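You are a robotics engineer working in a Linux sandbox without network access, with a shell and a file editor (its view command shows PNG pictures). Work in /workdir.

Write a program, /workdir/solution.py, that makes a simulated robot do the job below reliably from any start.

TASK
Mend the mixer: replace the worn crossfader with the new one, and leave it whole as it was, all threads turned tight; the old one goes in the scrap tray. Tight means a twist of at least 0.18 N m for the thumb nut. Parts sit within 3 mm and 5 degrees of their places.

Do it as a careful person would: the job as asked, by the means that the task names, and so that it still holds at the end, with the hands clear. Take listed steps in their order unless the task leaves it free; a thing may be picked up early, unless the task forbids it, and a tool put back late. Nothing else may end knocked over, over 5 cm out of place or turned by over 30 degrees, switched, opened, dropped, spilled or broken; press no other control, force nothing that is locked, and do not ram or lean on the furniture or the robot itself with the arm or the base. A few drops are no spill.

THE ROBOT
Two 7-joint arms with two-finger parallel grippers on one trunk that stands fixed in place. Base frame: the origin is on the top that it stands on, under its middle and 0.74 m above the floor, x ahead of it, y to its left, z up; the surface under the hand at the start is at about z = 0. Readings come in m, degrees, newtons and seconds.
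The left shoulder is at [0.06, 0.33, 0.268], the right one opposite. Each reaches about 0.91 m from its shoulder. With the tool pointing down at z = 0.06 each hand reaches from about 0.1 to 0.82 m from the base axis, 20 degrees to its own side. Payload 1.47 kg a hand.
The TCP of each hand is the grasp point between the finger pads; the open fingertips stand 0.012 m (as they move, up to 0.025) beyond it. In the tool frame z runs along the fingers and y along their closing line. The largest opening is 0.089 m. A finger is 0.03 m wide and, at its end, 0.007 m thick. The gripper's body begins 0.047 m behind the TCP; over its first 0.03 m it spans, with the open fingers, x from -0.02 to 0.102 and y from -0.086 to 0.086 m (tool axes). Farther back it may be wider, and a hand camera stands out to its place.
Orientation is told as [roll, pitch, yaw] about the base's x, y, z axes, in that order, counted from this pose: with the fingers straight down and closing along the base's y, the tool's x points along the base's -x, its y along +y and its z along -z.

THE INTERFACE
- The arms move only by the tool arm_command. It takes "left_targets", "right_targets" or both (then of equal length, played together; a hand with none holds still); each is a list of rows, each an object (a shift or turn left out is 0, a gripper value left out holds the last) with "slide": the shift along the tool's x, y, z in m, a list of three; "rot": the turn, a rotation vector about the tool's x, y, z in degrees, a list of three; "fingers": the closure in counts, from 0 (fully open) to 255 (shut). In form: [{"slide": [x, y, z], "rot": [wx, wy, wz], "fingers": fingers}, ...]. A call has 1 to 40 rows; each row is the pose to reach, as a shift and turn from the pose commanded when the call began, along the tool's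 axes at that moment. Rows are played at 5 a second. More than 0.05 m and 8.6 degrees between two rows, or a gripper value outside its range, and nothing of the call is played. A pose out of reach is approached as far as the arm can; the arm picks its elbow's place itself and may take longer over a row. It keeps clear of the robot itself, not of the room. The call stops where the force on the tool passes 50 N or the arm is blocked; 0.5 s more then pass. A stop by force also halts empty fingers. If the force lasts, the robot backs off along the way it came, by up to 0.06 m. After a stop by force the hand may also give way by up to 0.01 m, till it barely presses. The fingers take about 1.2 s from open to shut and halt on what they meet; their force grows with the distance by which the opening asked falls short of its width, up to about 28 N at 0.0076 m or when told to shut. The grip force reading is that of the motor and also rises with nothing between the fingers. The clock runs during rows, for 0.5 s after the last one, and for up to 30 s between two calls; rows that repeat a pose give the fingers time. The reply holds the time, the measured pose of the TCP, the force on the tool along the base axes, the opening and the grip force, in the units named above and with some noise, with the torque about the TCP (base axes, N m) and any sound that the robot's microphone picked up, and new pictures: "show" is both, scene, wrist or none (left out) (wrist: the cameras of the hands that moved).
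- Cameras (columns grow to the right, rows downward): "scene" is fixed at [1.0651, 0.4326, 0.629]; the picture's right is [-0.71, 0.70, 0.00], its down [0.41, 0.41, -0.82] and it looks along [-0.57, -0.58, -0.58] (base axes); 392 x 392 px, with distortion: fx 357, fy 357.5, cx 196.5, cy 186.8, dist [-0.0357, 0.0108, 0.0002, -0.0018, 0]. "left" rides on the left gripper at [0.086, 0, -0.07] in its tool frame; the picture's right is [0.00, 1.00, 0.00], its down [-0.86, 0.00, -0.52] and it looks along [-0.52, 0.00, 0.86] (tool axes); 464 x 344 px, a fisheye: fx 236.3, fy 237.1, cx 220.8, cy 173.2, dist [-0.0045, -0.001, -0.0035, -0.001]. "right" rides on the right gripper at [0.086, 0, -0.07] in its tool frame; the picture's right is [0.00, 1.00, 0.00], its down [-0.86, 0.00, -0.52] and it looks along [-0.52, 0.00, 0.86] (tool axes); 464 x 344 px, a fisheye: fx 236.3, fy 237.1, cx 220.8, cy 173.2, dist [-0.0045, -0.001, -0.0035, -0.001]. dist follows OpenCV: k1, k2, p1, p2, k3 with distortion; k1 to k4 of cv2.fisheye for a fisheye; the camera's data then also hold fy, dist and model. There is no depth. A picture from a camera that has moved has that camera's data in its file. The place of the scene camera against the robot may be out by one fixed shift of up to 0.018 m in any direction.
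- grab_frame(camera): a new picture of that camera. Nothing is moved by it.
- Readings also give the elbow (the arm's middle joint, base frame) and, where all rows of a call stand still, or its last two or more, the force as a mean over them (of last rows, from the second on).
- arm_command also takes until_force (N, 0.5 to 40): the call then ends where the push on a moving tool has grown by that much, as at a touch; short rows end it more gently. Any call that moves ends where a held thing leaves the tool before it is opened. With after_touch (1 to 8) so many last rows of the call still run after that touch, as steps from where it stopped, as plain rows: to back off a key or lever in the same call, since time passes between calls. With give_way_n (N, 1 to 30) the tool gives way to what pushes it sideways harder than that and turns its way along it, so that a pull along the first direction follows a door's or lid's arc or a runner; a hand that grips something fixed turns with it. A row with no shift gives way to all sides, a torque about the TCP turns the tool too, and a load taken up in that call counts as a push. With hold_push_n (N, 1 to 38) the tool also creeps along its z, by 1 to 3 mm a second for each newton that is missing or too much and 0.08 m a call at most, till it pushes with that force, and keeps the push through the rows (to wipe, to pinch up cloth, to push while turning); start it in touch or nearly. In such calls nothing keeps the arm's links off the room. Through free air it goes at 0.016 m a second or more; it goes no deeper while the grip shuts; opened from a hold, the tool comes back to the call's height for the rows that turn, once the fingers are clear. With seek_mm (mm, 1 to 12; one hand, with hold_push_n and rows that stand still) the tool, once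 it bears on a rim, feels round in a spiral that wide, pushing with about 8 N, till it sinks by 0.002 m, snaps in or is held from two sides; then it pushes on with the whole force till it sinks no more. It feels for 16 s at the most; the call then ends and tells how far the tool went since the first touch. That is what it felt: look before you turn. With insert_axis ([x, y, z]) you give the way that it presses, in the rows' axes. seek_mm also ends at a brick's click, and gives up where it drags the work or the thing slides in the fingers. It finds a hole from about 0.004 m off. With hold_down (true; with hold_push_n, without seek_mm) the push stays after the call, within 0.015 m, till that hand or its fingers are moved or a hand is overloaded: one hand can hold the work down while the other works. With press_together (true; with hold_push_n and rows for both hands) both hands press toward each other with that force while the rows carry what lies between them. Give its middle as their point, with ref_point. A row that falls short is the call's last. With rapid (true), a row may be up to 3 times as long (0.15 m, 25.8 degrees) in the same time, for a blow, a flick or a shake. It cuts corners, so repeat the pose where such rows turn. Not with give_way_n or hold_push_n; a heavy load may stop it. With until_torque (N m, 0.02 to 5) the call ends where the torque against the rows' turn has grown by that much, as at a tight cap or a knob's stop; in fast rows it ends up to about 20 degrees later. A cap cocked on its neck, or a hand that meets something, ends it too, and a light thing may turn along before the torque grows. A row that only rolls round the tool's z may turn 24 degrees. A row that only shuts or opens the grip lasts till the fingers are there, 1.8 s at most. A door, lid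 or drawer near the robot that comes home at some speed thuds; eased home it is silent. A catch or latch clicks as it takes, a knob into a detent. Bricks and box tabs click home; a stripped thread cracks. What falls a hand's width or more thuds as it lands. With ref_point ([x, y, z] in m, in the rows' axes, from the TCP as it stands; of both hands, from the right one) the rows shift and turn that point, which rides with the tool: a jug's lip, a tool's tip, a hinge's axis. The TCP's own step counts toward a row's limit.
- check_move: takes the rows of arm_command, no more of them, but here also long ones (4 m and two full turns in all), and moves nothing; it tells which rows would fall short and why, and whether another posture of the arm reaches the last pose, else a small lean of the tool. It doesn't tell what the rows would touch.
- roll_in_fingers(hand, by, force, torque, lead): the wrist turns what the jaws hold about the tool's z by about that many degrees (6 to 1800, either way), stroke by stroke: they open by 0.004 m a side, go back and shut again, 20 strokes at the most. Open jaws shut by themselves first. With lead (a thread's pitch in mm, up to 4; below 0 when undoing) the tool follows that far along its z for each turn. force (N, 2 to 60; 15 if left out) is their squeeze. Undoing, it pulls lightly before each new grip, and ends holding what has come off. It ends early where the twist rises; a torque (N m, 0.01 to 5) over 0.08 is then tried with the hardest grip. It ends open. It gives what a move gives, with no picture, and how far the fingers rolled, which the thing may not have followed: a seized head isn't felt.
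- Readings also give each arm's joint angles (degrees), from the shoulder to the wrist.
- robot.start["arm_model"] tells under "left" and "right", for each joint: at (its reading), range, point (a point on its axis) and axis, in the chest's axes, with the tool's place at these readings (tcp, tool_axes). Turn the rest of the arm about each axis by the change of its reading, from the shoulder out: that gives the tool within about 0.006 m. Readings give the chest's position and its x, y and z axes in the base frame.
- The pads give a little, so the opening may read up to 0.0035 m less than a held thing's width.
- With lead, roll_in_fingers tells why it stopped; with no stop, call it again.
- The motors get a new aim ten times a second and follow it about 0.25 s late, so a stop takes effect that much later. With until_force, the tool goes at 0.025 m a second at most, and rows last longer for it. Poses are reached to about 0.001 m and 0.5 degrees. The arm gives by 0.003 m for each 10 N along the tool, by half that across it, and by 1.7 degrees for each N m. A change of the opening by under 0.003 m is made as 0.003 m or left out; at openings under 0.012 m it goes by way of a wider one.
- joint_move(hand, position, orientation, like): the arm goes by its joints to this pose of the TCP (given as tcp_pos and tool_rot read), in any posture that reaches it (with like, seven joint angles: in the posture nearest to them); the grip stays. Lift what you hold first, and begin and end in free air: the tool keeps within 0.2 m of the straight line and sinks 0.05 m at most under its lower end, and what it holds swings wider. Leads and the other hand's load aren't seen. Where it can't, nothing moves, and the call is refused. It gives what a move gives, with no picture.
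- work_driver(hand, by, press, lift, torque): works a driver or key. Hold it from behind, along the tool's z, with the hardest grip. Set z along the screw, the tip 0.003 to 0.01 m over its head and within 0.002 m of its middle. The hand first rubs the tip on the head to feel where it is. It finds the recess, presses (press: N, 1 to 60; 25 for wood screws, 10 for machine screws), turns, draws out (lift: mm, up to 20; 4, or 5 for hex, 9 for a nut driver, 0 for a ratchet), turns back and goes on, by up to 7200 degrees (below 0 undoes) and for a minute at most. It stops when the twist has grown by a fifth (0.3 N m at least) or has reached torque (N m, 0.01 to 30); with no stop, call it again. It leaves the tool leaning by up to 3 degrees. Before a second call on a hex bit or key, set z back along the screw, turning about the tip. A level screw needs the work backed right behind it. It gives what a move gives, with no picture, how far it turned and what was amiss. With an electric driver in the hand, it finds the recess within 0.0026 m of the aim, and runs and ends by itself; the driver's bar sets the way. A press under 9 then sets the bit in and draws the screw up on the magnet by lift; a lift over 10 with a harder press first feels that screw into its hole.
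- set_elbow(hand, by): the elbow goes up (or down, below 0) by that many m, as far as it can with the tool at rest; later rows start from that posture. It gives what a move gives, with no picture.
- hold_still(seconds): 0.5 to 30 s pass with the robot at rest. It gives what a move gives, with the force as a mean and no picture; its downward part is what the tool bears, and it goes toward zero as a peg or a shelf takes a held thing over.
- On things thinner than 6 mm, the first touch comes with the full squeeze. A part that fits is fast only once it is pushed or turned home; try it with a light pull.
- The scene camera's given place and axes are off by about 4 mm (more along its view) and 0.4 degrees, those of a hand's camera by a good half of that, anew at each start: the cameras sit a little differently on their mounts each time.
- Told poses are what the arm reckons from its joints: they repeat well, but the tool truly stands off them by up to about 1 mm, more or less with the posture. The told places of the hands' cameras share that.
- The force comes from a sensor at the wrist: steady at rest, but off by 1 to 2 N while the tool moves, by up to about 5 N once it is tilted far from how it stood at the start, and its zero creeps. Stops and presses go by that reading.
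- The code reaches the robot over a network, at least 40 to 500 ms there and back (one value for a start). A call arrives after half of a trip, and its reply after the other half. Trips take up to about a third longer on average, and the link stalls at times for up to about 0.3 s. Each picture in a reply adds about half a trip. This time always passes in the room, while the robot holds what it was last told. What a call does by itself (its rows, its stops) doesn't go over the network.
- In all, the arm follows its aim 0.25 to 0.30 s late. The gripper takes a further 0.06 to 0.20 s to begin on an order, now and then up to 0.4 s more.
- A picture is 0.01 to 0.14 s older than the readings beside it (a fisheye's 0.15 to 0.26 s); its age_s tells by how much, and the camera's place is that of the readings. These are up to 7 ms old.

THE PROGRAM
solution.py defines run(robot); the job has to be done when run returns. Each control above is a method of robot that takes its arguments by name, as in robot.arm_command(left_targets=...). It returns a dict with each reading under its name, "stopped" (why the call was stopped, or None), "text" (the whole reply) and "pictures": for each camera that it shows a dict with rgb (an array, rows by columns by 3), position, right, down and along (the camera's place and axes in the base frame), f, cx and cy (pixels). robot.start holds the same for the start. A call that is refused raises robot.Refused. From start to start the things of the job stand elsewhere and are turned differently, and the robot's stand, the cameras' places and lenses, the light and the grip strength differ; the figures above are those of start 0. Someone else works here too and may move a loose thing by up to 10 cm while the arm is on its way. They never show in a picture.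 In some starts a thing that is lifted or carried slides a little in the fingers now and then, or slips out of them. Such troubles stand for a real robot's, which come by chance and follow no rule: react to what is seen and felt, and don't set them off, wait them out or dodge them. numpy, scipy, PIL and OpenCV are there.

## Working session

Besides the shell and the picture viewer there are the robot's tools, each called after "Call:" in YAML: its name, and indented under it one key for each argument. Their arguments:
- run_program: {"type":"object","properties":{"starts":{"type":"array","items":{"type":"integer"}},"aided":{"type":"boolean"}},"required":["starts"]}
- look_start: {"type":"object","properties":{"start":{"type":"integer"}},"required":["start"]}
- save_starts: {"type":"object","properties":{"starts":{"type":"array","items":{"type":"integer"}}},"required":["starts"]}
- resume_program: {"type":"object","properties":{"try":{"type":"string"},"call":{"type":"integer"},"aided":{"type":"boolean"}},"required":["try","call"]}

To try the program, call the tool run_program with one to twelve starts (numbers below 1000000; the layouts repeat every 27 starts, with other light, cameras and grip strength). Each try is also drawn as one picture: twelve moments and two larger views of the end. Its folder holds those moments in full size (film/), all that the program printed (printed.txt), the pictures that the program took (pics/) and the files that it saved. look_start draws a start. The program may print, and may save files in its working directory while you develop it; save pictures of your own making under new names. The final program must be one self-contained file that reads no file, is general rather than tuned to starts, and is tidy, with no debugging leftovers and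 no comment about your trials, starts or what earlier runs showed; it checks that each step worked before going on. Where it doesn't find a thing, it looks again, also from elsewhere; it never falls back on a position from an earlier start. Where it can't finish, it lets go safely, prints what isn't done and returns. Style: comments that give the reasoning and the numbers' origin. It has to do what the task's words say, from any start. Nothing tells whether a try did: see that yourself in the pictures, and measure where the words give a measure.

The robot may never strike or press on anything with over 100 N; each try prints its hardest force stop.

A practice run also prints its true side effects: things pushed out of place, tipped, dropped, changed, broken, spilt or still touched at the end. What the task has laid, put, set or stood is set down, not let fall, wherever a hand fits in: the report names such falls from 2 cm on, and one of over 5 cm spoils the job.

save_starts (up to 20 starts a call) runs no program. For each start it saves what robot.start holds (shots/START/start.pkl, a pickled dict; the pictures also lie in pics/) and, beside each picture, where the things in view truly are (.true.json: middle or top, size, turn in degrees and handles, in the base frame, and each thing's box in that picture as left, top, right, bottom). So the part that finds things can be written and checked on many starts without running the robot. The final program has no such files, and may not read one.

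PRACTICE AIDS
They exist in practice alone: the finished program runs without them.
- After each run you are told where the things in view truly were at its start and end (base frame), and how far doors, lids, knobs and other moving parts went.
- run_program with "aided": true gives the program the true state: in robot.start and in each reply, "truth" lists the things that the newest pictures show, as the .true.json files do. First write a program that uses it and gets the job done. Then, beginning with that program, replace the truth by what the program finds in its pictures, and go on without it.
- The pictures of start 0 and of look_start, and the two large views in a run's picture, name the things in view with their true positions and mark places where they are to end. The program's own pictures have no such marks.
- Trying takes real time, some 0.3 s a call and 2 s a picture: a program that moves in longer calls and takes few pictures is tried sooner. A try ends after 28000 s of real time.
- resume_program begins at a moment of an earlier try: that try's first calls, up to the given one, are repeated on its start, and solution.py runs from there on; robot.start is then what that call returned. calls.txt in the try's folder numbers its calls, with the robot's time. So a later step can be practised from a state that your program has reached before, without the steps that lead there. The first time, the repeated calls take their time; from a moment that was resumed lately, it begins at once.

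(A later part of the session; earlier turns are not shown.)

```bash
cd /workdir && cat dev/harness.py dev/x2.py dev/lg.sh dev/build.sh; cat dev/mock.py; cat dev/off.py; cat v/t5.py v/t6.py
```

```text
# ======================================================================== dev harness
import pickle as _pk, time as _time, traceback as _tb
_LOG = open('log.txt', 'a', buffering=1); _T = [0.0]; _TRUTH = {}; _VIEWS = []
def P(*a): _LOG.write(' '.join(map(str, (f'{_T[0]:4.0f}', *a))) + '\n')
def _f(v, n=1): return '(' + ' '.join(f'{x:.{n}f}' for x in np.ravel(v)) + ')'
def _p(T): return 'None' if T is None else _f(T[:3, 3]) + f' yaw {yaw_of(T):.1f} up {_f(T[2, :3], 2)}'
def _truth(names=None):
    for t in _TRUTH.get('last') or []:
        if names is None or any(n in t['name'] for n in names):
            P('      TRUE', t['name'], _f(np.multiply(t.get('centre', t.get('top')), 1000), 0), t['yaw'], t.get('tilt'))
class _Proxy:
    def __init__(s, r): s._r = r; s.start = r.start; s.Refused = r.Refused; _TRUTH['last'] = r.start.get('truth'); s.n = 0
    def __getattr__(s, name):
        fn = getattr(s._r, name)
        def call(**kw):
            s.n += 1
            try: o = fn(**kw)
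            except s.Refused as e: P('REFUSED', name, e); raise
            _T[0] = o.get('time', _T[0])
            if o.get('truth'): _TRUTH['last'] = o['truth']
            if name == 'grab_frame': P(f'    #{s.n} picture', kw['camera']); return o
            h = kw.get('hand') or ('left' if 'left_targets' in kw else 'right')
            opts = {k: (v if not isinstance(v, list) else '') for k, v in kw.items() if not k.endswith('targets') and k != 'hand'}
            ex = [(k, v) for k, v in o.items() if k not in ('stopped', 'text', 'time', 'truth', 'pictures', 'taken', 'arm_model') and not k.startswith(('left', 'right', 'chest', 'stopped'))]
            st = (o['stopped'] or '').replace('the force on the tool changed by as much as was asked', 'TOUCH').replace('stopped in ', '').replace(f' ({h} hand)', '')
            if h + '_tcp_pos' in o:
                P(f'    #{s.n}', h[0], name if name != 'arm_command' else f'{len(kw[h + "_targets"])}r', _f(np.multiply(o[h + '_tcp_pos'], 1000)), _f(o[h + '_tool_rot'], 0), 'F' + _f(o[h + '_wrist_force']),
                  'Tz %.2f' % o[h + '_ft_torque'][2], 'w%.1f' % (1000 * o[h + '_gripper_width']), 'j7 %.0f' % o[h + '_joint angles'][6], opts or '', st[:110], ex or '')
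            else: P(name, o['text'])
            return o
        return call
def _show(x):
    if isinstance(x, Arm): return x.side
    if isinstance(x, Part): return x.name
    if isinstance(x, np.ndarray): return _p(x) if x.shape == (4, 4) else _f(x)
    if isinstance(x, Grip): return f'grip(w{x.width:.0f} {_f(x.tool[:3, 3])} z{_f(x.tool[:3, 2], 2)})'
    if isinstance(x, (list, tuple)): return '[' + ', '.join(map(_show, x[:5])) + ']'
    if isinstance(x, float): return f'{x:.2f}'
    if isinstance(x, View): return f'view{getattr(x, "n", "")}'
    return str(x)[:40] if isinstance(x, (int, str, bool, type(None), np.generic)) else type(x).__name__
def _trace(cls, name, after=None, enter=True):
    fn = getattr(cls, name, None)
    if fn is None: return
    def wrapped(self, *a, **k):
        if enter: P('>', name, *map(_show, a))
        try: r = fn(self, *a, **k)
        except Exception as e: P('!', name, type(e).__name__, e); raise
        if after: after(self, a, r)
        return r
    setattr(cls, name, wrapped)
_view0 = Scene.view
def _view(self, camera, picture=None):
    v = _view0(self, camera, picture); v.n = len(_VIEWS)
    _VIEWS.append(dict(cam=camera, t=_T[0], T=v.T.copy(), mount=self.arms[camera].mount if camera in self.arms else np.eye(4), rgb=v.rgb, tint=v.tint, focal=v.focal, centre=v.centre, dist=v.dist, fisheye=v.fisheye,
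                       screen=(v.screen.frames, v.screen.halves, v.screen.pads), truth=_TRUTH.get('last'), mixer=self.mixer, tray=self.tray, block=self.block, leaflet=self.leaflet, parts=[(p.T, p.fitted) for p in self.parts],
                       tools={s: (a.T, a.width, a.held and self.parts.index(a.held), a.grip and a.grip.tool) for s, a in self.arms.items()}))
    _pk.dump(_VIEWS[-1], open('views.pkl', 'ab')); P('      view', v.n, camera)
    return v
Scene.view = _view
_sweep0 = sweep
def sweep(*a, **k):
    r = _sweep0(*a, **k); P('      sweep', a[1][0][0], *[f'{s:.2f} {_f(T[:3, 3], 0)} {yaw_of(T):.0f};' for s, T in r[:2]]); return r
_trace(Scene, 'fit_mixer', lambda s, a, r: (P('      mixer', _p(r[0])[:-20], f'share {r[1]:.2f} n {r[2]}', _f(r[3][:3, 3]) + _f(rotvec(r[3]), 2) if r[3][0, 3] else ''), _truth(['mixer'])), enter=False)
for _n in ('survey', 'calibrate', 'locate_mixer', 'overview'): _trace(Scene, _n)
_trace(Scene, 'find_things', lambda s, a, r: _truth(['new', 'tray', 'block', 'leaflet', 'mixer']))
for _n in ('put_aside','scrap','push_on','screw_on','pull_off','unscrew','hold_down','fetch','park','hand_over','offer','start_nut','grasp_nut','recover','find','locate_tray','set_down','finish'): _trace(Job, _n)
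_trace(Job, 'grasp', lambda s, a, r: P('      grasped', _show(r)))
_trace(Job, 'recognise', lambda s, a, r: (P('      recognise', a[0].name, len(a[2]), 'starts', f'{r[0]:.2f}', _p(r[1])), _truth([a[0].name])), enter=False)
_trace(Job, 'check_hold', lambda s, a, r: P('      hold', _show(a[0].grip)))
_run = run
def print(*a): P('PRINT', *a); __import__('builtins').print(f'{_T[0]:.0f}', *a)
def run(robot):
    t0 = _time.time()
    try: _run(_Proxy(robot))
    except Exception: P(_tb.format_exc()); print(_tb.format_exc()[-300:])
    P('END real', _time.time() - t0, 'cpu', _time.process_time())
#!/bin/bash
# lg.sh run from to [grep -v pattern]
awk -v a=$2 -v b=$3 '$1>=a && $1<=b' /workdir/runs/$1/log.txt | grep -v "TRUE scr\|picture\|sweep\|^ *[0-9]* ! ${4:+\\|$4}" | sed "s/; the commanded pose[^[]*//; s/'insert_axis': '', //; s/the [a-z]* tool went since the first touch/went/; s/it sank and bears again, or is held from two sides/SANK/; s/np.float64//; s/ up (0.00 0.00 1.00)//; s/  */ /g" | cut -c1-${W:-190}
#!/bin/bash
# build.sh [harness files...] : concatenates the modules into solution.py (and dev/sol.py for offline use)
cd /workdir; cat dev/src/[a-z]_*.py > dev/sol.py; cat dev/sol.py "$@" > solution.py
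"""Kinematic stand-in for the robot: checks the planning on every layout without the simulator."""
import sys; sys.path.insert(0,'/workdir/dev')
from off import *
import sol, traceback
class Mock:
    class Refused(Exception): pass
    def __init__(s,n):
        s.start,s.views=start_views(n); s.start=dict(s.start); s.r=dict(s.start); s.T={h:tool(s.start,h) for h in SHOULDER}; s.t=0; s.job=None; s.tz=0; s.calls=0
    def reply(s,h,stopped=None,**kw):
        T=s.T[h]; P=Posture(h,T); r=s.r
        r.update({h+'_tcp_pos':T[:3,3]/1000,h+'_tool_rot':Rotation.from_matrix((T@DOWN)[:3,:3]).as_euler('xyz',degrees=True),h+'_elbow':P.elbow/1000,h+'_joint angles':[0]*6+[P.spin*(1 if h=='left' else -1)]})
        s.calls+=1; return {**r,'stopped':stopped,**kw}
    def set_elbow(s,hand,by): return s.reply(hand)
    def arm_command(s,left_targets=None,right_targets=None,**o):
        h='left' if left_targets else 'right'; rows=left_targets or right_targets; assert len(rows)<=40
        T0=prev=s.T[h]; s.t+=.8
        for r in rows:
            T=T0@pose(np.multiply(r['slide'],1000))@turn(r['rot']); w=rotvec(inv(prev)@T)
            assert apart(T,prev)<=50 and (norm(w)<=8.6 or (norm(w[:2])<.1 and norm(w)<=24)),(apart(T,prev),w)
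            s.t+=max(.2,apart(T,prev)/25 if 'until_force' in o else 0); prev=T
            if 'fingers' in r: s.r[h+'_gripper_width']=max(OPEN*(1-r['fingers']/255),s.stop.get(h,0) if r['fingers']==255 else 0)/1000; s.t+=.6
        s.T[h]=prev; return s.reply(h,heard='snap' if 'hold_push_n' in o else None)
def trial(n,verbose=False):
    L=layout(n); rob=Mock(n); rob.stop={}; job=Job(rob); notes=[]; t0=time.time()
    def survey():
        job.leaflet=tpose(L['leaflet']); job.set_mixer(tpose(L['scratch mixer'])); job.tray=tpose(L['scrap tray'])
        job.block=sweep(rob.views,BLOCK_PATTERN,(500,0),600,6,np.arange(0,180,10),things=job.things())[0][1]
        t=L['new crossfader']; job.new.T=pose(np.multiply(t['centre'],1000)*(1,1,0)+Z*9)@turn(Z,t['yaw'])@turn(X,90)@pose(Z*-6); job.overviews=list(rob.views)
        for arm in job.arms.values(): arm.move(raised(arm.aim,max(380-arm.aim[2,3],0)),40)
        job.overview(); a=job.nearest(apply(job.mixer,(*SOCKET,0))); job.calibrate(a); job.calibrate(job.other(a)); job.overviews=list(rob.views)
    job.survey=survey; job.view=lambda *a:None
    job.find_mixer=lambda v,r,**k:(job.mixer,np.eye(4)); job.fit_mixer=lambda v,T,**k:(job.mixer,1,99,np.eye(4)); job.check_hold=lambda a:None
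    job.recognise=lambda part,v,st:(1,part.T); job.locate_tray=lambda arm:job.look(arm,job.tray[:3,3],250,slant=18)
    g0=job.grasp
    def grasp(arm,grip,part,T=None):
        rob.stop[arm.side]=grip.width; notes.append(f'{arm.side[0].upper()}{grip.tilt or ""}'+('e' if grip.width==76 else 'x' if grip.width==40.5 else '')); return g0(arm,grip,part,T)
    job.grasp=grasp
    def lower(arm,T,beyond,force):
        if arm.held in job.nuts and T[2,3]>70: T=raised(T,4.8)
        arm.move(T,5,until_force=3); return 0
    Arm.lower=lower
    Arm.tug=lambda arm:False; ng=job.nut_grip
    def nut_grip(n):
        a,g=ng(n); job.nut_tilt=g.tilt; lo,hi=job.stroke(a,g,n); notes.append(f'<{hi-lo}>'); return a,g
    job.nut_grip=nut_grip
    tn=job.turn_nut
    def turn_nut(arm,grip,nut,a,b,*r,**k):
        y=tn(arm,grip,nut,a,b,*r,**k)
        if b<a and nut.undone<0: arm.torque=Z*.4
        return y
    job.turn_nut=turn_nut; h0=job.hold_down
    def hold(helper,T):
        rob.stop[helper.side]=0
        p0=helper.move; helper.move=lambda T,step=20,**k:None if step==3 else p0(T,step,**k)
        h0(helper,T); del helper.move
        notes.append(f'h{angle(helper.aim[:3,2],-Z):.0f}(%d,%d)'%tuple(apply(inv(job.mixer)@T,(0,0,25))[:2].round()))
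    pp=job.plan_pull
    def plan_pull(part):
        r=pp(part)
        if r[2] is None and part is not job.plate: notes.append('NOHELP')
        return r
    job.plan_pull=plan_pull
    job.hold_down=hold; ho=job.hand_over
    def hand(g,u): a=ho(g,u); notes.append('@%d,%d,%d'%tuple(a.held.T[:3,3])); return a
    job.hand_over=hand
    try:
        job.survey()
        for name,step,part in job.steps(): notes.append('|'); step(part)
        job.finish(); res='ok'
    except Exception as e:
        res=f'FAIL {type(e).__name__} {e}'
        if verbose or not isinstance(e,(Trouble,GiveUp)): traceback.print_exc(limit=-4)
    print(n,res,f'{rob.t:.0f}s cpu {time.time()-t0:.0f}',' '.join(x for x in notes if x).replace(' | ','|'),flush=True)
    return job
if __name__=='__main__':
    from multiprocessing import Pool
    ns=[int(a) for a in sys.argv[1:]] or [i for i in range(27) if i!=17]
    if len(ns)==1: trial(ns[0],True)
    else:
        with Pool(2) as p: 
            class _N:
                pass
            def f(n): trial(n)
            import os
        pid=os.fork()
        for n in ns[pid>0::2]: trial(n)
        if pid: os.wait()
import sys,pickle,glob,json,time; sys.path.insert(0,'/workdir/dev')
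from sol import *
from layouts import layout
def save(ims,out='/workdir/v/a.png',cols=2):
    h=max(i.shape[0] for i in ims); w=max(i.shape[1] for i in ims)
    W=np.zeros((h*((len(ims)+cols-1)//cols),w*cols,3),np.uint8)
    for k,i in enumerate(ims):
        if i.ndim==2: i=np.dstack([np.uint8(255*np.clip(i,0,1))]*3)
        W[(k//cols)*h:(k//cols)*h+i.shape[0],(k%cols)*w:(k%cols)*w+i.shape[1]]=i
    cv2.imwrite(out,W[...,::-1])
def logs(run): return {e['tag']:e for e in pickle.load(open(f'/workdir/runs/{run}_start0/log.pkl','rb'))}
def tool(r,h): return pose(np.multiply(r[h+'_tcp_pos'],1000),Rotation.from_euler('xyz',r[h+'_tool_rot'],degrees=True).as_matrix())@DOWN
def screen(r): return union(Posture(h,tool(r,h)).shape(r[h+"_gripper_width"]*1000,np.multiply(r[h+"_elbow"],1000)) for h in SHOULDER)
def start_views(s):
    st=pickle.load(open(f'/workdir/shots/{s}/start.pkl','rb'))
    return st,[View(p,np.eye(4),table_tint(p['rgb']),screen(st)) for p in st['pictures'].values()]
def tpose(t): return at(*np.multiply(t['centre'][:2],1000),0,t['yaw'])
def big(v,sc=2,g=.7): return cv2.resize((255*(v.rgb/255.)**g).astype(np.uint8),None,fx=sc,fy=sc,interpolation=cv2.INTER_CUBIC)
def dots(im,v,P,sc=2,col=(255,0,255),r=18):
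    for u,w in v.project(np.array(P)):
        if abs(u)<2000 and abs(w)<2000: cv2.circle(im,(int((u+.5)*sc*16-8),int((w+.5)*sc*16-8)),r,col,-1,cv2.LINE_AA,4)
    return im
STARTS=sorted(int(d.split('/')[-1]) for d in glob.glob('/workdir/shots/*'))
def wrap(a,m=360): return (a+m/2)%m-m/2
def records(d):
    out=[]
    with open(f'/workdir/runs/{d}/views.pkl','rb') as f:
        while True:
            try: out.append(pickle.load(f))
            except EOFError: return out
def view_of(r,mount=None):
    v=View.__new__(View); v.T=r['T'].copy() if mount is None else r['T']@inv(r['mount'])@mount
    for k in ('rgb','tint','focal','centre','dist','fisheye'): setattr(v,k,r[k])
    v.screen=Shape(*r['screen']); v.glaring=(v.rgb[...,1]>245).mean()>0.3; v.rec=r; return v
class FakeRobot:
    class Refused(Exception): pass
    def __init__(s): s.start=pickle.load(open('/workdir/shots/0/start.pkl','rb'))
def job_of(r):
    j=Job(FakeRobot()); j.mixer=r['mixer']
    for p,(T,f) in zip(j.parts,r['parts']): p.T,p.fitted=T,f
    for k in ('tray','block','leaflet'): setattr(j,k,r.get(k))
    for s,(T,w,h,g) in r['tools'].items():
        a=j.arms[s]; a.T=a.aim=T; a.width=w
        if g is not None and h is not None: a.held=j.parts[h]; a.grip=Grip(g,w,0)
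    return j
def true(r,name): return [t for t in r['truth'] or [] if name in t['name']]
def crop(v,P,half=50,sc=3,ch=None,pts=None):
    u=v.project(np.array([P]))[0]; M=np.float32([[sc,0,sc*(half-u[0])],[0,sc,sc*(half-u[1])]])
    src=(255*(v.rgb/255.)**.7).astype(np.uint8) if ch is None else np.dstack([np.uint8(255*np.clip(v.channels[ch],0,1))]*3)
    im=cv2.warpAffine(src,M,(2*half*sc,)*2,flags=cv2.INTER_CUBIC)
    if pts is not None:
        for a,b in v.project(pts)@M[:,:2].T+M[:,2]: cv2.circle(im,(int(a*16),int(b*16)),16,(255,0,255),-1,cv2.LINE_AA,4)
    return im
import sys; sys.path.insert(0,'/workdir/dev')
from off import *
C=[]
for d in sys.argv[2:]:
  for k,r in enumerate(records(d)):
    v=view_of(r)
    if not v.fisheye or np.allclose(r['mount'],np.eye(4)): continue
    j=job_of(r)
    if any(a.held for a in j.arms.values()): continue
    for t in true(r,sys.argv[1]):
        P=np.multiply(t['centre'],1000); dd=v.T[:3,3]-P; part=[p for p in j.parts if p.name==t['name']][0]
        if 'crossfader'==t['name'][-10:]:
            if t['tilt']>45: T=at(*P[:2],9 if P[2]<11 else P[2],t['yaw'])@turn(X,90)@pose(Z*-6)
            else: T=at(*P[:2],57,t['yaw'])
        else: T=at(*P[:2],part.half[2]+(75 if 'nut' in t['name'] else 78)*(P[2]>50),t['yaw']+90*(part.colour=='red'))
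        if v.sees(P[None])[0] and norm(dd)<260 and angle(dd,Z)<38: C.append((v,T,part,angle(dd,Z),d,k))
import os; exec(os.environ.get('X',''))
ims=[];out=[]
for v,T,n,a,d,k in C:
    F,share,c,_=fit([v],n.outline,T,n.colour,(6,6,0,0,0,25),radii=(6,4,2.5,2))
    o=n.outline(v,F); uv,nn,good=find_steps(v,n.colour,apply(F,o[:,:3]),o[:,3:]@F[:3,:3].T,3); e=((uv-v.project(apply(F,o[:,:3])))*nn).sum(1)
    out.append((share,n.marks(v,F),*(F-T)[:2,3],wrap(yaw_of(F)-yaw_of(T)),np.median(e)))
    ims.append((share,crop(v,F[:3,3],28 if n.half[0]<20 else 70,5 if n.half[0]<20 else 2,pts=apply(F,o[:,:3]))))
out=np.array(out); print(sys.argv[1],len(C),'share marks dx dy dyaw bias: mean',out.mean(0).round(2),'std',out.std(0).round(2),'shares',np.sort(out[:,0])[:12].round(2))
save([i for _,i in sorted(ims,key=lambda x:x[0])[:10]],cols=5)
import sys; sys.path.insert(0,'/workdir/dev')
from off import *
import sol
C=[]
for d in sorted(glob.glob('runs/01[4-5]*')):
  d=d[5:]; last=None
  for k,r in enumerate(records(d)):
    j=job_of(r)
    if j.plate.fitted: last=j.mixer
    if r['cam']!='scene' and not j.plate.fitted and true(r,'mixer'):
        v=view_of(r); T=last
        if norm(v.T[:3,3]-apply(T,(0,-60,75)))<260 and not any(a.held is j.plate for a in j.arms.values()): C.append((d,k,v,j,T))
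out=[];E=[]
for d,k,v,j,T in C:
    F,share,n,_=j.fit_mixer([v],T); out.append((share,n,*(inv(T)@F)[:2,3],wrap(yaw_of(F)-yaw_of(T))))
    o=open_edges(v,F); o=o[v.sees(apply(F,o[:,:3]),(MIXER+(j.worn.shape.moved(j.worn.seat))).moved(F))]
    P=apply(F,o[:,:3]); uv,nn,good=find_steps(v,'shade',P,o[:,3:]@F[:3,:3].T,3); e=((uv-v.project(P))*nn).sum(1)*norm(P-v.T[:3,3],axis=1)/236
    E+=[(*a,x,g) for a,x,g in zip(o,e,good)]
out=np.array(out); print(out.mean(0).round(2),out.std(0).round(2),np.sort(out[:,0])[:8].round(2))
E=np.array(E); G={}
for x,y,z,dx,dy,dz,e,g in E:
    key=('knob' if z==90 else 'panel' if z==74 else f'chan {dx*1:.0f},{dy*np.sign(x):.0f}' if z==68.5 else 'stud' if 60<abs(x)<90 and abs(y+92)<12 else f'side{abs(x):.0f}' if abs(dy)>.5 else f'front{y:.0f}')
    G.setdefault(key,[]).append((e,g))
for k,g in G.items(): g=np.array(g); ok=g[:,1]>0; print(k,len(g),'good',ok.mean().round(2),'median out mm',np.median(g[ok,0]).round(2),'sd',g[ok,0].std().round(2))
```

```bash
cd /workdir && ls runs | tail -8; ls runs/015_start29; grep -n "scrap" runs/015_start*/log.txt | head; nproc; free -g
```

```text
011_start9
012_start0
013_start0
014_start0
015_start29
015_start31
015_start38
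015_start50
calls.txt
film
film.png
log.txt
pics
printed.txt
solution.py
views.pkl
runs/015_start29/log.txt:277: 479 > scrap worn crossfader
runs/015_start29/log.txt:304: 511 ! scrap Trouble the fingers did not close on the worn crossfader
runs/015_start29/log.txt:311: 524 > scrap worn crossfader
runs/015_start29/log.txt:340: 562 ! scrap Trouble the fingers did not close on the worn crossfader
runs/015_start29/log.txt:347: 574 > scrap worn crossfader
runs/015_start29/log.txt:375: 608 ! scrap Trouble the fingers did not close on the worn crossfader
runs/015_start29/log.txt:382: 622 > scrap worn crossfader
runs/015_start29/log.txt:405: 651 ! scrap Trouble the mixer is not where it was
runs/015_start29/log.txt:412: 664 > scrap worn crossfader
runs/015_start29/log.txt:435: 693 ! scrap Trouble the mixer is not where it was
2
               total        used        free      shared  buff/cache   available
Mem:               3           0           3           0           0           3
Swap:              0           0           0
```

View /workdir/start0/pics/000_scene.png

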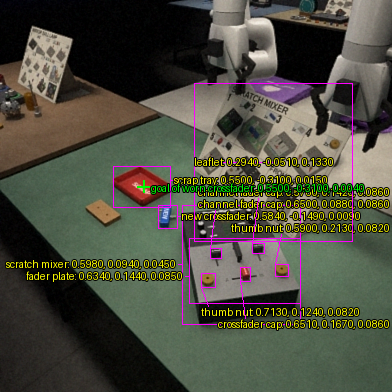

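```bash
cd /workdir && for s in 31 38 50; do echo == $s; t=$(grep "> scrap" runs/015_start$s/log.txt | head -1 | awk '{print $1}'); W=170 dev/lg.sh 015_start$s $t $((t+60)) | head -42; done
```

```text
== 31
 593 #210 l 3r (589.3 300.9 67.3) (-0 0 119) F(0.1 0.0 0.5) Tz 0.00 w24.5 j7 -54 
 593 > scrap worn crossfader
 593 > pull_off worn crossfader
 593 > locate_mixer left (732.6 100.7 78.5) yaw -60.9 up (0.14 0.00 -0.99)
 597 #211 l 10r (697.4 93.4 183.0) (-0 8 119) F(0.4 0.1 0.4) Tz 0.00 w24.5 j7 -39 
 597 view 21 left
 597 mixer (654.9 58.1 0.0) yaw 119.2 share 0.75 n 144 
 597 > hold_down right (644.0 13.5 99.7) yaw -19.1 up (-0.00 -0.34 -0.94)
 604 #213 r 22r (643.4 13.8 131.9) (-20 0 161) F(0.2 1.3 0.0) Tz -0.01 w0.0 j7 43 
 607 #214 r 13r (643.7 13.4 99.7) (-20 0 161) F(0.0 1.2 1.0) Tz 0.00 w0.0 j7 43 {'until_force': 4} row 12: TOUCH
 608 #215 r 2r (644.2 13.6 99.7) (-20 0 161) F(-2.1 -0.1 5.9) Tz 0.02 w0.0 j7 42 
 609 #216 r 2r (644.7 14.0 99.8) (-20 0 161) F(-3.1 -1.2 10.8) Tz 0.05 w0.0 j7 42 
 610 #217 r 1r (644.7 14.0 99.8) (-20 0 161) F(-4.6 -2.1 13.6) Tz 0.05 w0.0 j7 42 
 612 #218 l 4r (731.4 107.7 112.8) (-0 8 119) F(0.2 -0.1 0.9) Tz 0.01 w24.5 j7 -41 
 613 #219 l 1r (731.2 108.0 111.5) (-0 8 119) F(0.2 0.0 0.5) Tz 0.00 w32.5 j7 -41 
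 614 #220 l 1r (731.2 108.0 111.4) (-0 8 119) F(0.2 0.2 0.4) Tz 0.00 w32.5 j7 -41 
 615 #221 l 1r (729.9 108.1 112.9) (0 8 119) F(0.1 0.0 0.6) Tz 0.01 w32.5 j7 -41 
 615 view 22 left
 615 mixer (654.8 58.7 0.0) yaw 119.3 share 0.64 n 71 
 615 > grasp left grip(w18 (1.9 0.0 21.5) z(-0.14 0.00 -0.99)) worn crossfader
 616 #223 l 1r (729.9 107.8 112.7) (0 8 119) F(0.1 0.0 0.3) Tz 0.01 w32.5 j7 -41 
 617 #224 l 1r (730.6 108.9 111.8) (0 8 119) F(0.1 0.1 0.7) Tz 0.01 w32.5 j7 -42 
 619 #225 l 7r (732.6 104.6 78.5) (-0 8 119) F(0.2 0.0 0.6) Tz 0.01 w32.5 j7 -41 {'until_force': 6} 
 621 #226 l 1r (732.7 105.3 78.1) (-0 8 119) F(1.6 0.6 0.4) Tz 0.00 w18.0 j7 -41 
 621 grasped grip(w18 (2.5 0.0 21.1) z(-0.14 0.00 -0.99))
 623 #227 l 9r (734.9 105.9 80.0) (3 5 120) F(2.1 1.6 -17.8) Tz 0.03 w18.0 j7 -42 {'give_way_n': 2} 
 625 #228 l 7r (735.5 105.7 87.6) (3 6 120) F(-18.4 8.2 9.0) Tz 0.03 w18.0 j7 -42 [('heard', 'pop')]
 628 #229 l 1r (737.4 103.5 93.1) (2 7 119) F(0.1 0.1 0.0) Tz 0.01 w31.9 j7 -42 
 629 #230 l 3r (736.4 109.2 107.1) (3 6 120) F(0.3 0.2 0.5) Tz 0.00 w31.9 j7 -42 
 629 PRINT Trying again: the worn crossfader does not come off
 629 > recover
 630 #231 l 1r (736.7 108.9 107.5) (2 6 119) F(0.3 0.0 0.3) Tz 0.00 w45.9 j7 -42 
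 632 #232 l 3r (736.1 112.5 137.5) (3 6 119) F(0.1 -0.1 0.3) Tz 0.01 w45.9 j7 -42 
 634 #233 r 5r (642.9 14.2 124.0) (-20 0 161) F(0.4 1.4 0.2) Tz -0.02 w0.0 j7 43 
 640 #234 r 23r (338.0 -498.1 377.3) (-0 0 180) F(0.1 0.8 -0.2) Tz -0.01 w0.0 j7 -26 
 640 > scrap worn crossfader
 640 > pull_off worn crossfader
 640 > locate_mixer left (735.6 103.2 79.5) yaw 29.0 up (0.09 -0.03 -1.00)
 645 #235 l 14r (693.6 75.7 186.4) (-2 6 -151) F(0.2 0.0 0.2) Tz 0.01 w45.9 j7 53 
 645 view 23 left
 645 mixer (654.5 56.3 0.0) yaw 119.1 share 0.65 n 114 
 645 > hold_down right (643.5 11.6 99.7) yaw -19.2 up (-0.00 -0.34 -0.94)
== 38
 444 #183 l 3r (676.9 340.4 65.6) (0 0 -123) F(0.6 0.3 -0.1) Tz 0.00 w24.3 j7 49 
 444 > scrap worn crossfader
 444 > pull_off worn crossfader
 444 > locate_mixer left (684.3 87.7 68.2) yaw -32.8 up (0.00 0.00 -1.00)
 449 #184 l 15r (646.4 113.8 191.7) (0 0 147) F(0.3 -0.2 -0.4) Tz 0.01 w24.3 j7 -11 
 449 view 23 left
 449 mixer (609.0 136.8 0.0) yaw 57.3 share 0.62 n 116 
 449 > hold_down right (535.6 73.3 102.4) yaw 40.3 up (0.34 0.00 -0.94)
 455 #186 r 18r (536.6 72.8 133.1) (0 20 -140) F(0.4 0.0 0.0) Tz 0.01 w0.0 j7 12 
 458 #187 r 13r (536.7 73.0 102.4) (0 20 -140) F(-0.1 -0.3 0.8) Tz 0.01 w0.0 j7 14 {'until_force': 4} row 12: TOUCH
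 459 #188 r 2r (536.7 73.2 102.4) (0 20 -140) F(-2.3 -2.4 6.6) Tz 0.01 w0.0 j7 14 
 460 #189 r 2r (536.9 73.4 102.4) (0 20 -140) F(-4.3 -4.4 11.2) Tz 0.04 w0.0 j7 14 
 461 #190 r 1r (537.0 73.5 102.4) (0 20 -140) F(-5.6 -5.6 14.3) Tz 0.02 w0.0 j7 14 
 463 #191 l 6r (686.1 90.6 104.3) (0 0 148) F(0.2 -0.1 -0.3) Tz 0.01 w24.3 j7 -10 
 465 #192 l 1r (684.0 87.1 101.6) (0 0 148) F(0.3 -0.1 -0.3) Tz 0.01 w24.3 j7 -10 
 467 #193 l 1r (683.9 87.1 100.9) (0 0 147) F(0.5 0.0 -0.3) Tz 0.01 w88.3 j7 -10 
 468 #194 l 1r (684.0 87.1 100.9) (0 0 147) F(0.5 0.1 -0.3) Tz 0.01 w88.3 j7 -10 
 468 #195 l 1r (684.7 88.2 102.2) (0 0 147) F(0.5 0.4 -0.3) Tz 0.01 w88.3 j7 -10 
 468 view 24 left
 468 mixer (608.6 136.7 0.0) yaw 57.1 share 0.44 n 58 
 468 PRINT Trying again: the mixer is not where it was
 468 > recover
 469 #197 l 1r (684.6 88.1 102.2) (0 0 147) F(0.5 0.4 -0.3) Tz 0.01 w88.3 j7 -10 
 470 #198 l 3r (685.0 88.3 132.4) (0 0 147) F(0.2 -0.1 -0.3) Tz 0.01 w88.3 j7 -10 
 473 #199 r 5r (536.5 73.1 127.8) (0 20 -140) F(0.4 -0.1 0.1) Tz 0.01 w0.0 j7 12 
 478 #200 r 24r (340.3 -499.8 379.1) (0 0 -180) F(-0.3 -0.1 0.6) Tz 0.00 w0.0 j7 -24 
 478 > scrap worn crossfader
 478 > pull_off worn crossfader
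 478 > locate_mixer left (684.7 88.1 68.2) yaw -32.7 up (0.00 0.00 -1.00)
 482 #201 l 5r (646.8 112.5 191.1) (0 0 147) F(0.1 0.2 -0.3) Tz 0.01 w88.3 j7 -11 
 482 view 25 left
 482 mixer (608.8 136.5 0.0) yaw 57.2 share 0.56 n 134 
 482 > hold_down right (535.3 73.1 102.4) yaw 40.3 up (0.34 0.00 -0.94)
 488 #203 r 18r (535.2 73.6 132.0) (0 20 -140) F(0.3 -0.1 0.1) Tz 0.02 w0.0 j7 14 
 490 #204 r 13r (535.3 73.2 102.7) (0 20 -140) F(0.2 -0.5 0.8) Tz 0.03 w0.0 j7 15 {'until_force': 4} row 11: TOUCH
 491 #205 r 2r (535.5 73.5 102.7) (0 20 -140) F(-2.1 -2.7 6.5) Tz 0.05 w0.0 j7 15 
 492 #206 r 2r (535.6 73.6 102.7) (0 20 -139) F(-4.2 -4.6 11.2) Tz 0.04 w0.0 j7 15 
 493 #207 r 1r (535.7 73.6 102.5) (0 20 -139) F(-5.5 -5.8 14.3) Tz 0.05 w0.0 j7 15 
 495 #208 l 6r (684.9 87.7 102.8) (0 0 147) F(0.6 0.1 -0.3) Tz 0.01 w88.3 j7 -10 
 497 #209 l 1r (684.9 87.5 102.5) (0 0 147) F(0.7 -0.1 -0.3) Tz 0.01 w88.3 j7 -10 
 497 view 26 left
 497 mixer (608.6 136.7 0.0) yaw 57.2 share 0.41 n 55 
== 50
 408 #168 l 3r (553.1 409.2 65.9) (0 -0 -59) F(0.4 -0.1 0.3) Tz -0.01 w24.3 j7 106 
 408 > scrap worn crossfader
 408 > pull_off worn crossfader
 408 > locate_mixer left (657.5 242.7 68.2) yaw 30.8 up (0.00 0.00 -1.00)
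 412 #169 l 15r (618.7 219.1 189.4) (-0 0 -149) F(0.0 0.2 -0.4) Tz 0.00 w24.3 j7 42 
 412 view 21 left
 412 mixer (579.5 196.2 0.0) yaw 120.6 share 0.56 n 107 
 412 > hold_down right (540.6 199.7 102.4) yaw 68.0 up (0.34 0.00 -0.94)
 417 #171 l 16r (339.6 499.2 380.3) (0 -0 -180) F(0.2 -0.1 0.3) Tz 0.00 w24.3 j7 -20 
 423 #172 r 25r (541.1 200.2 132.5) (0 20 -112) F(-0.2 1.1 -0.7) Tz -0.05 w0.0 j7 -13 
 426 #173 r 13r (541.6 200.4 102.6) (0 20 -112) F(0.0 0.4 0.7) Tz -0.03 w0.0 j7 -13 {'until_force': 4} row 12: TOUCH
 427 #174 r 2r (541.7 200.7 102.6) (0 20 -112) F(0.0 0.5 4.7) Tz -0.03 w0.0 j7 -13 
 428 #175 r 2r (541.7 200.7 102.6) (0 20 -112) F(-2.0 -2.2 9.8) Tz -0.03 w0.0 j7 -13 
 429 #176 r 1r (541.7 200.7 102.6) (0 20 -112) F(-3.5 -3.7 12.1) Tz -0.04 w0.0 j7 -13 
 434 #177 l 18r (657.4 242.2 101.5) (-0 -0 -149) F(0.4 0.1 0.1) Tz 0.00 w24.3 j7 38 
 435 #178 l 1r (657.4 242.6 101.9) (-0 -0 -149) F(0.3 -0.5 0.2) Tz -0.01 w88.7 j7 38 
 436 #179 l 1r (657.4 242.6 101.8) (-0 -0 -149) F(0.1 -0.1 0.4) Tz 0.00 w88.7 j7 38 
 437 #180 l 1r (656.4 241.8 102.2) (-0 -0 -149) F(0.5 -0.3 0.6) Tz 0.00 w88.7 j7 38 
 437 view 22 left
 437 mixer (579.4 196.8 0.0) yaw 121.0 share 0.47 n 70 
 437 PRINT Trying again: the mixer is not where it was
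 437 > recover
 438 #182 l 1r (656.4 241.9 102.2) (-0 -0 -149) F(0.4 -0.1 0.4) Tz 0.00 w88.7 j7 38 
 439 #183 l 3r (656.1 241.3 131.9) (-0 -0 -149) F(0.3 0.1 0.5) Tz 0.00 w88.7 j7 38 
 441 #184 r 5r (541.4 199.6 127.1) (0 20 -112) F(0.2 0.7 -0.3) Tz -0.03 w0.0 j7 -13 
 447 #185 r 26r (343.2 -501.1 379.5) (-0 -0 -180) F(0.2 0.9 0.0) Tz -0.01 w0.0 j7 -28 
 447 > scrap worn crossfader
 447 > pull_off worn crossfader
 447 > locate_mixer left (657.0 242.0 68.2) yaw 30.6 up (0.00 0.00 -1.00)
 450 #186 l 5r (617.0 217.8 190.1) (-0 -0 -149) F(0.2 0.1 0.4) Tz 0.01 w88.7 j7 42 
 450 view 23 left
 450 mixer (578.4 198.5 0.0) yaw 120.9 share 0.63 n 151 
 450 > hold_down right (539.5 201.8 102.4) yaw 68.2 up (0.34 0.00 -0.94)
 454 #188 l 16r (338.6 498.2 379.9) (0 -0 -180) F(0.0 0.2 0.1) Tz 0.00 w88.7 j7 -19 
 460 #189 r 25r (538.3 200.6 129.0) (0 20 -112) F(-0.2 0.6 -0.5) Tz -0.05 w0.0 j7 -12 
 461 #190 r 1r (540.6 201.3 133.5) (-0 20 -112) F(0.0 0.4 -0.3) Tz -0.04 w0.0 j7 -12 
 462 #191 r set_elbow (540.5 201.3 133.2) (-0 20 -112) F(0.0 0.7 -0.4) Tz -0.04 w0.0 j7 -19 {'by': (0.012098504978265283)} 
 465 #192 r 13r (540.0 201.8 102.5) (-0 20 -112) F(-0.2 0.6 0.2) Tz -0.05 w0.0 j7 -19 {'until_force': 4} row 12: TOUCH
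 466 #193 r 2r (540.2 202.1 102.5) (-0 20 -112) F(-1.9 -1.3 5.1) Tz -0.06 w0.0 j7 -19 
 467 #194 r 2r (540.8 202.6 102.4) (-0 20 -112) F(-3.9 -4.0 10.0) Tz -0.07 w0.0 j7 -19 
 468 #195 r 1r (540.8 202.5 102.4) (-0 20 -112) F(-3.7 -3.8 11.9) Tz -0.07 w0.0 j7 -19 
```

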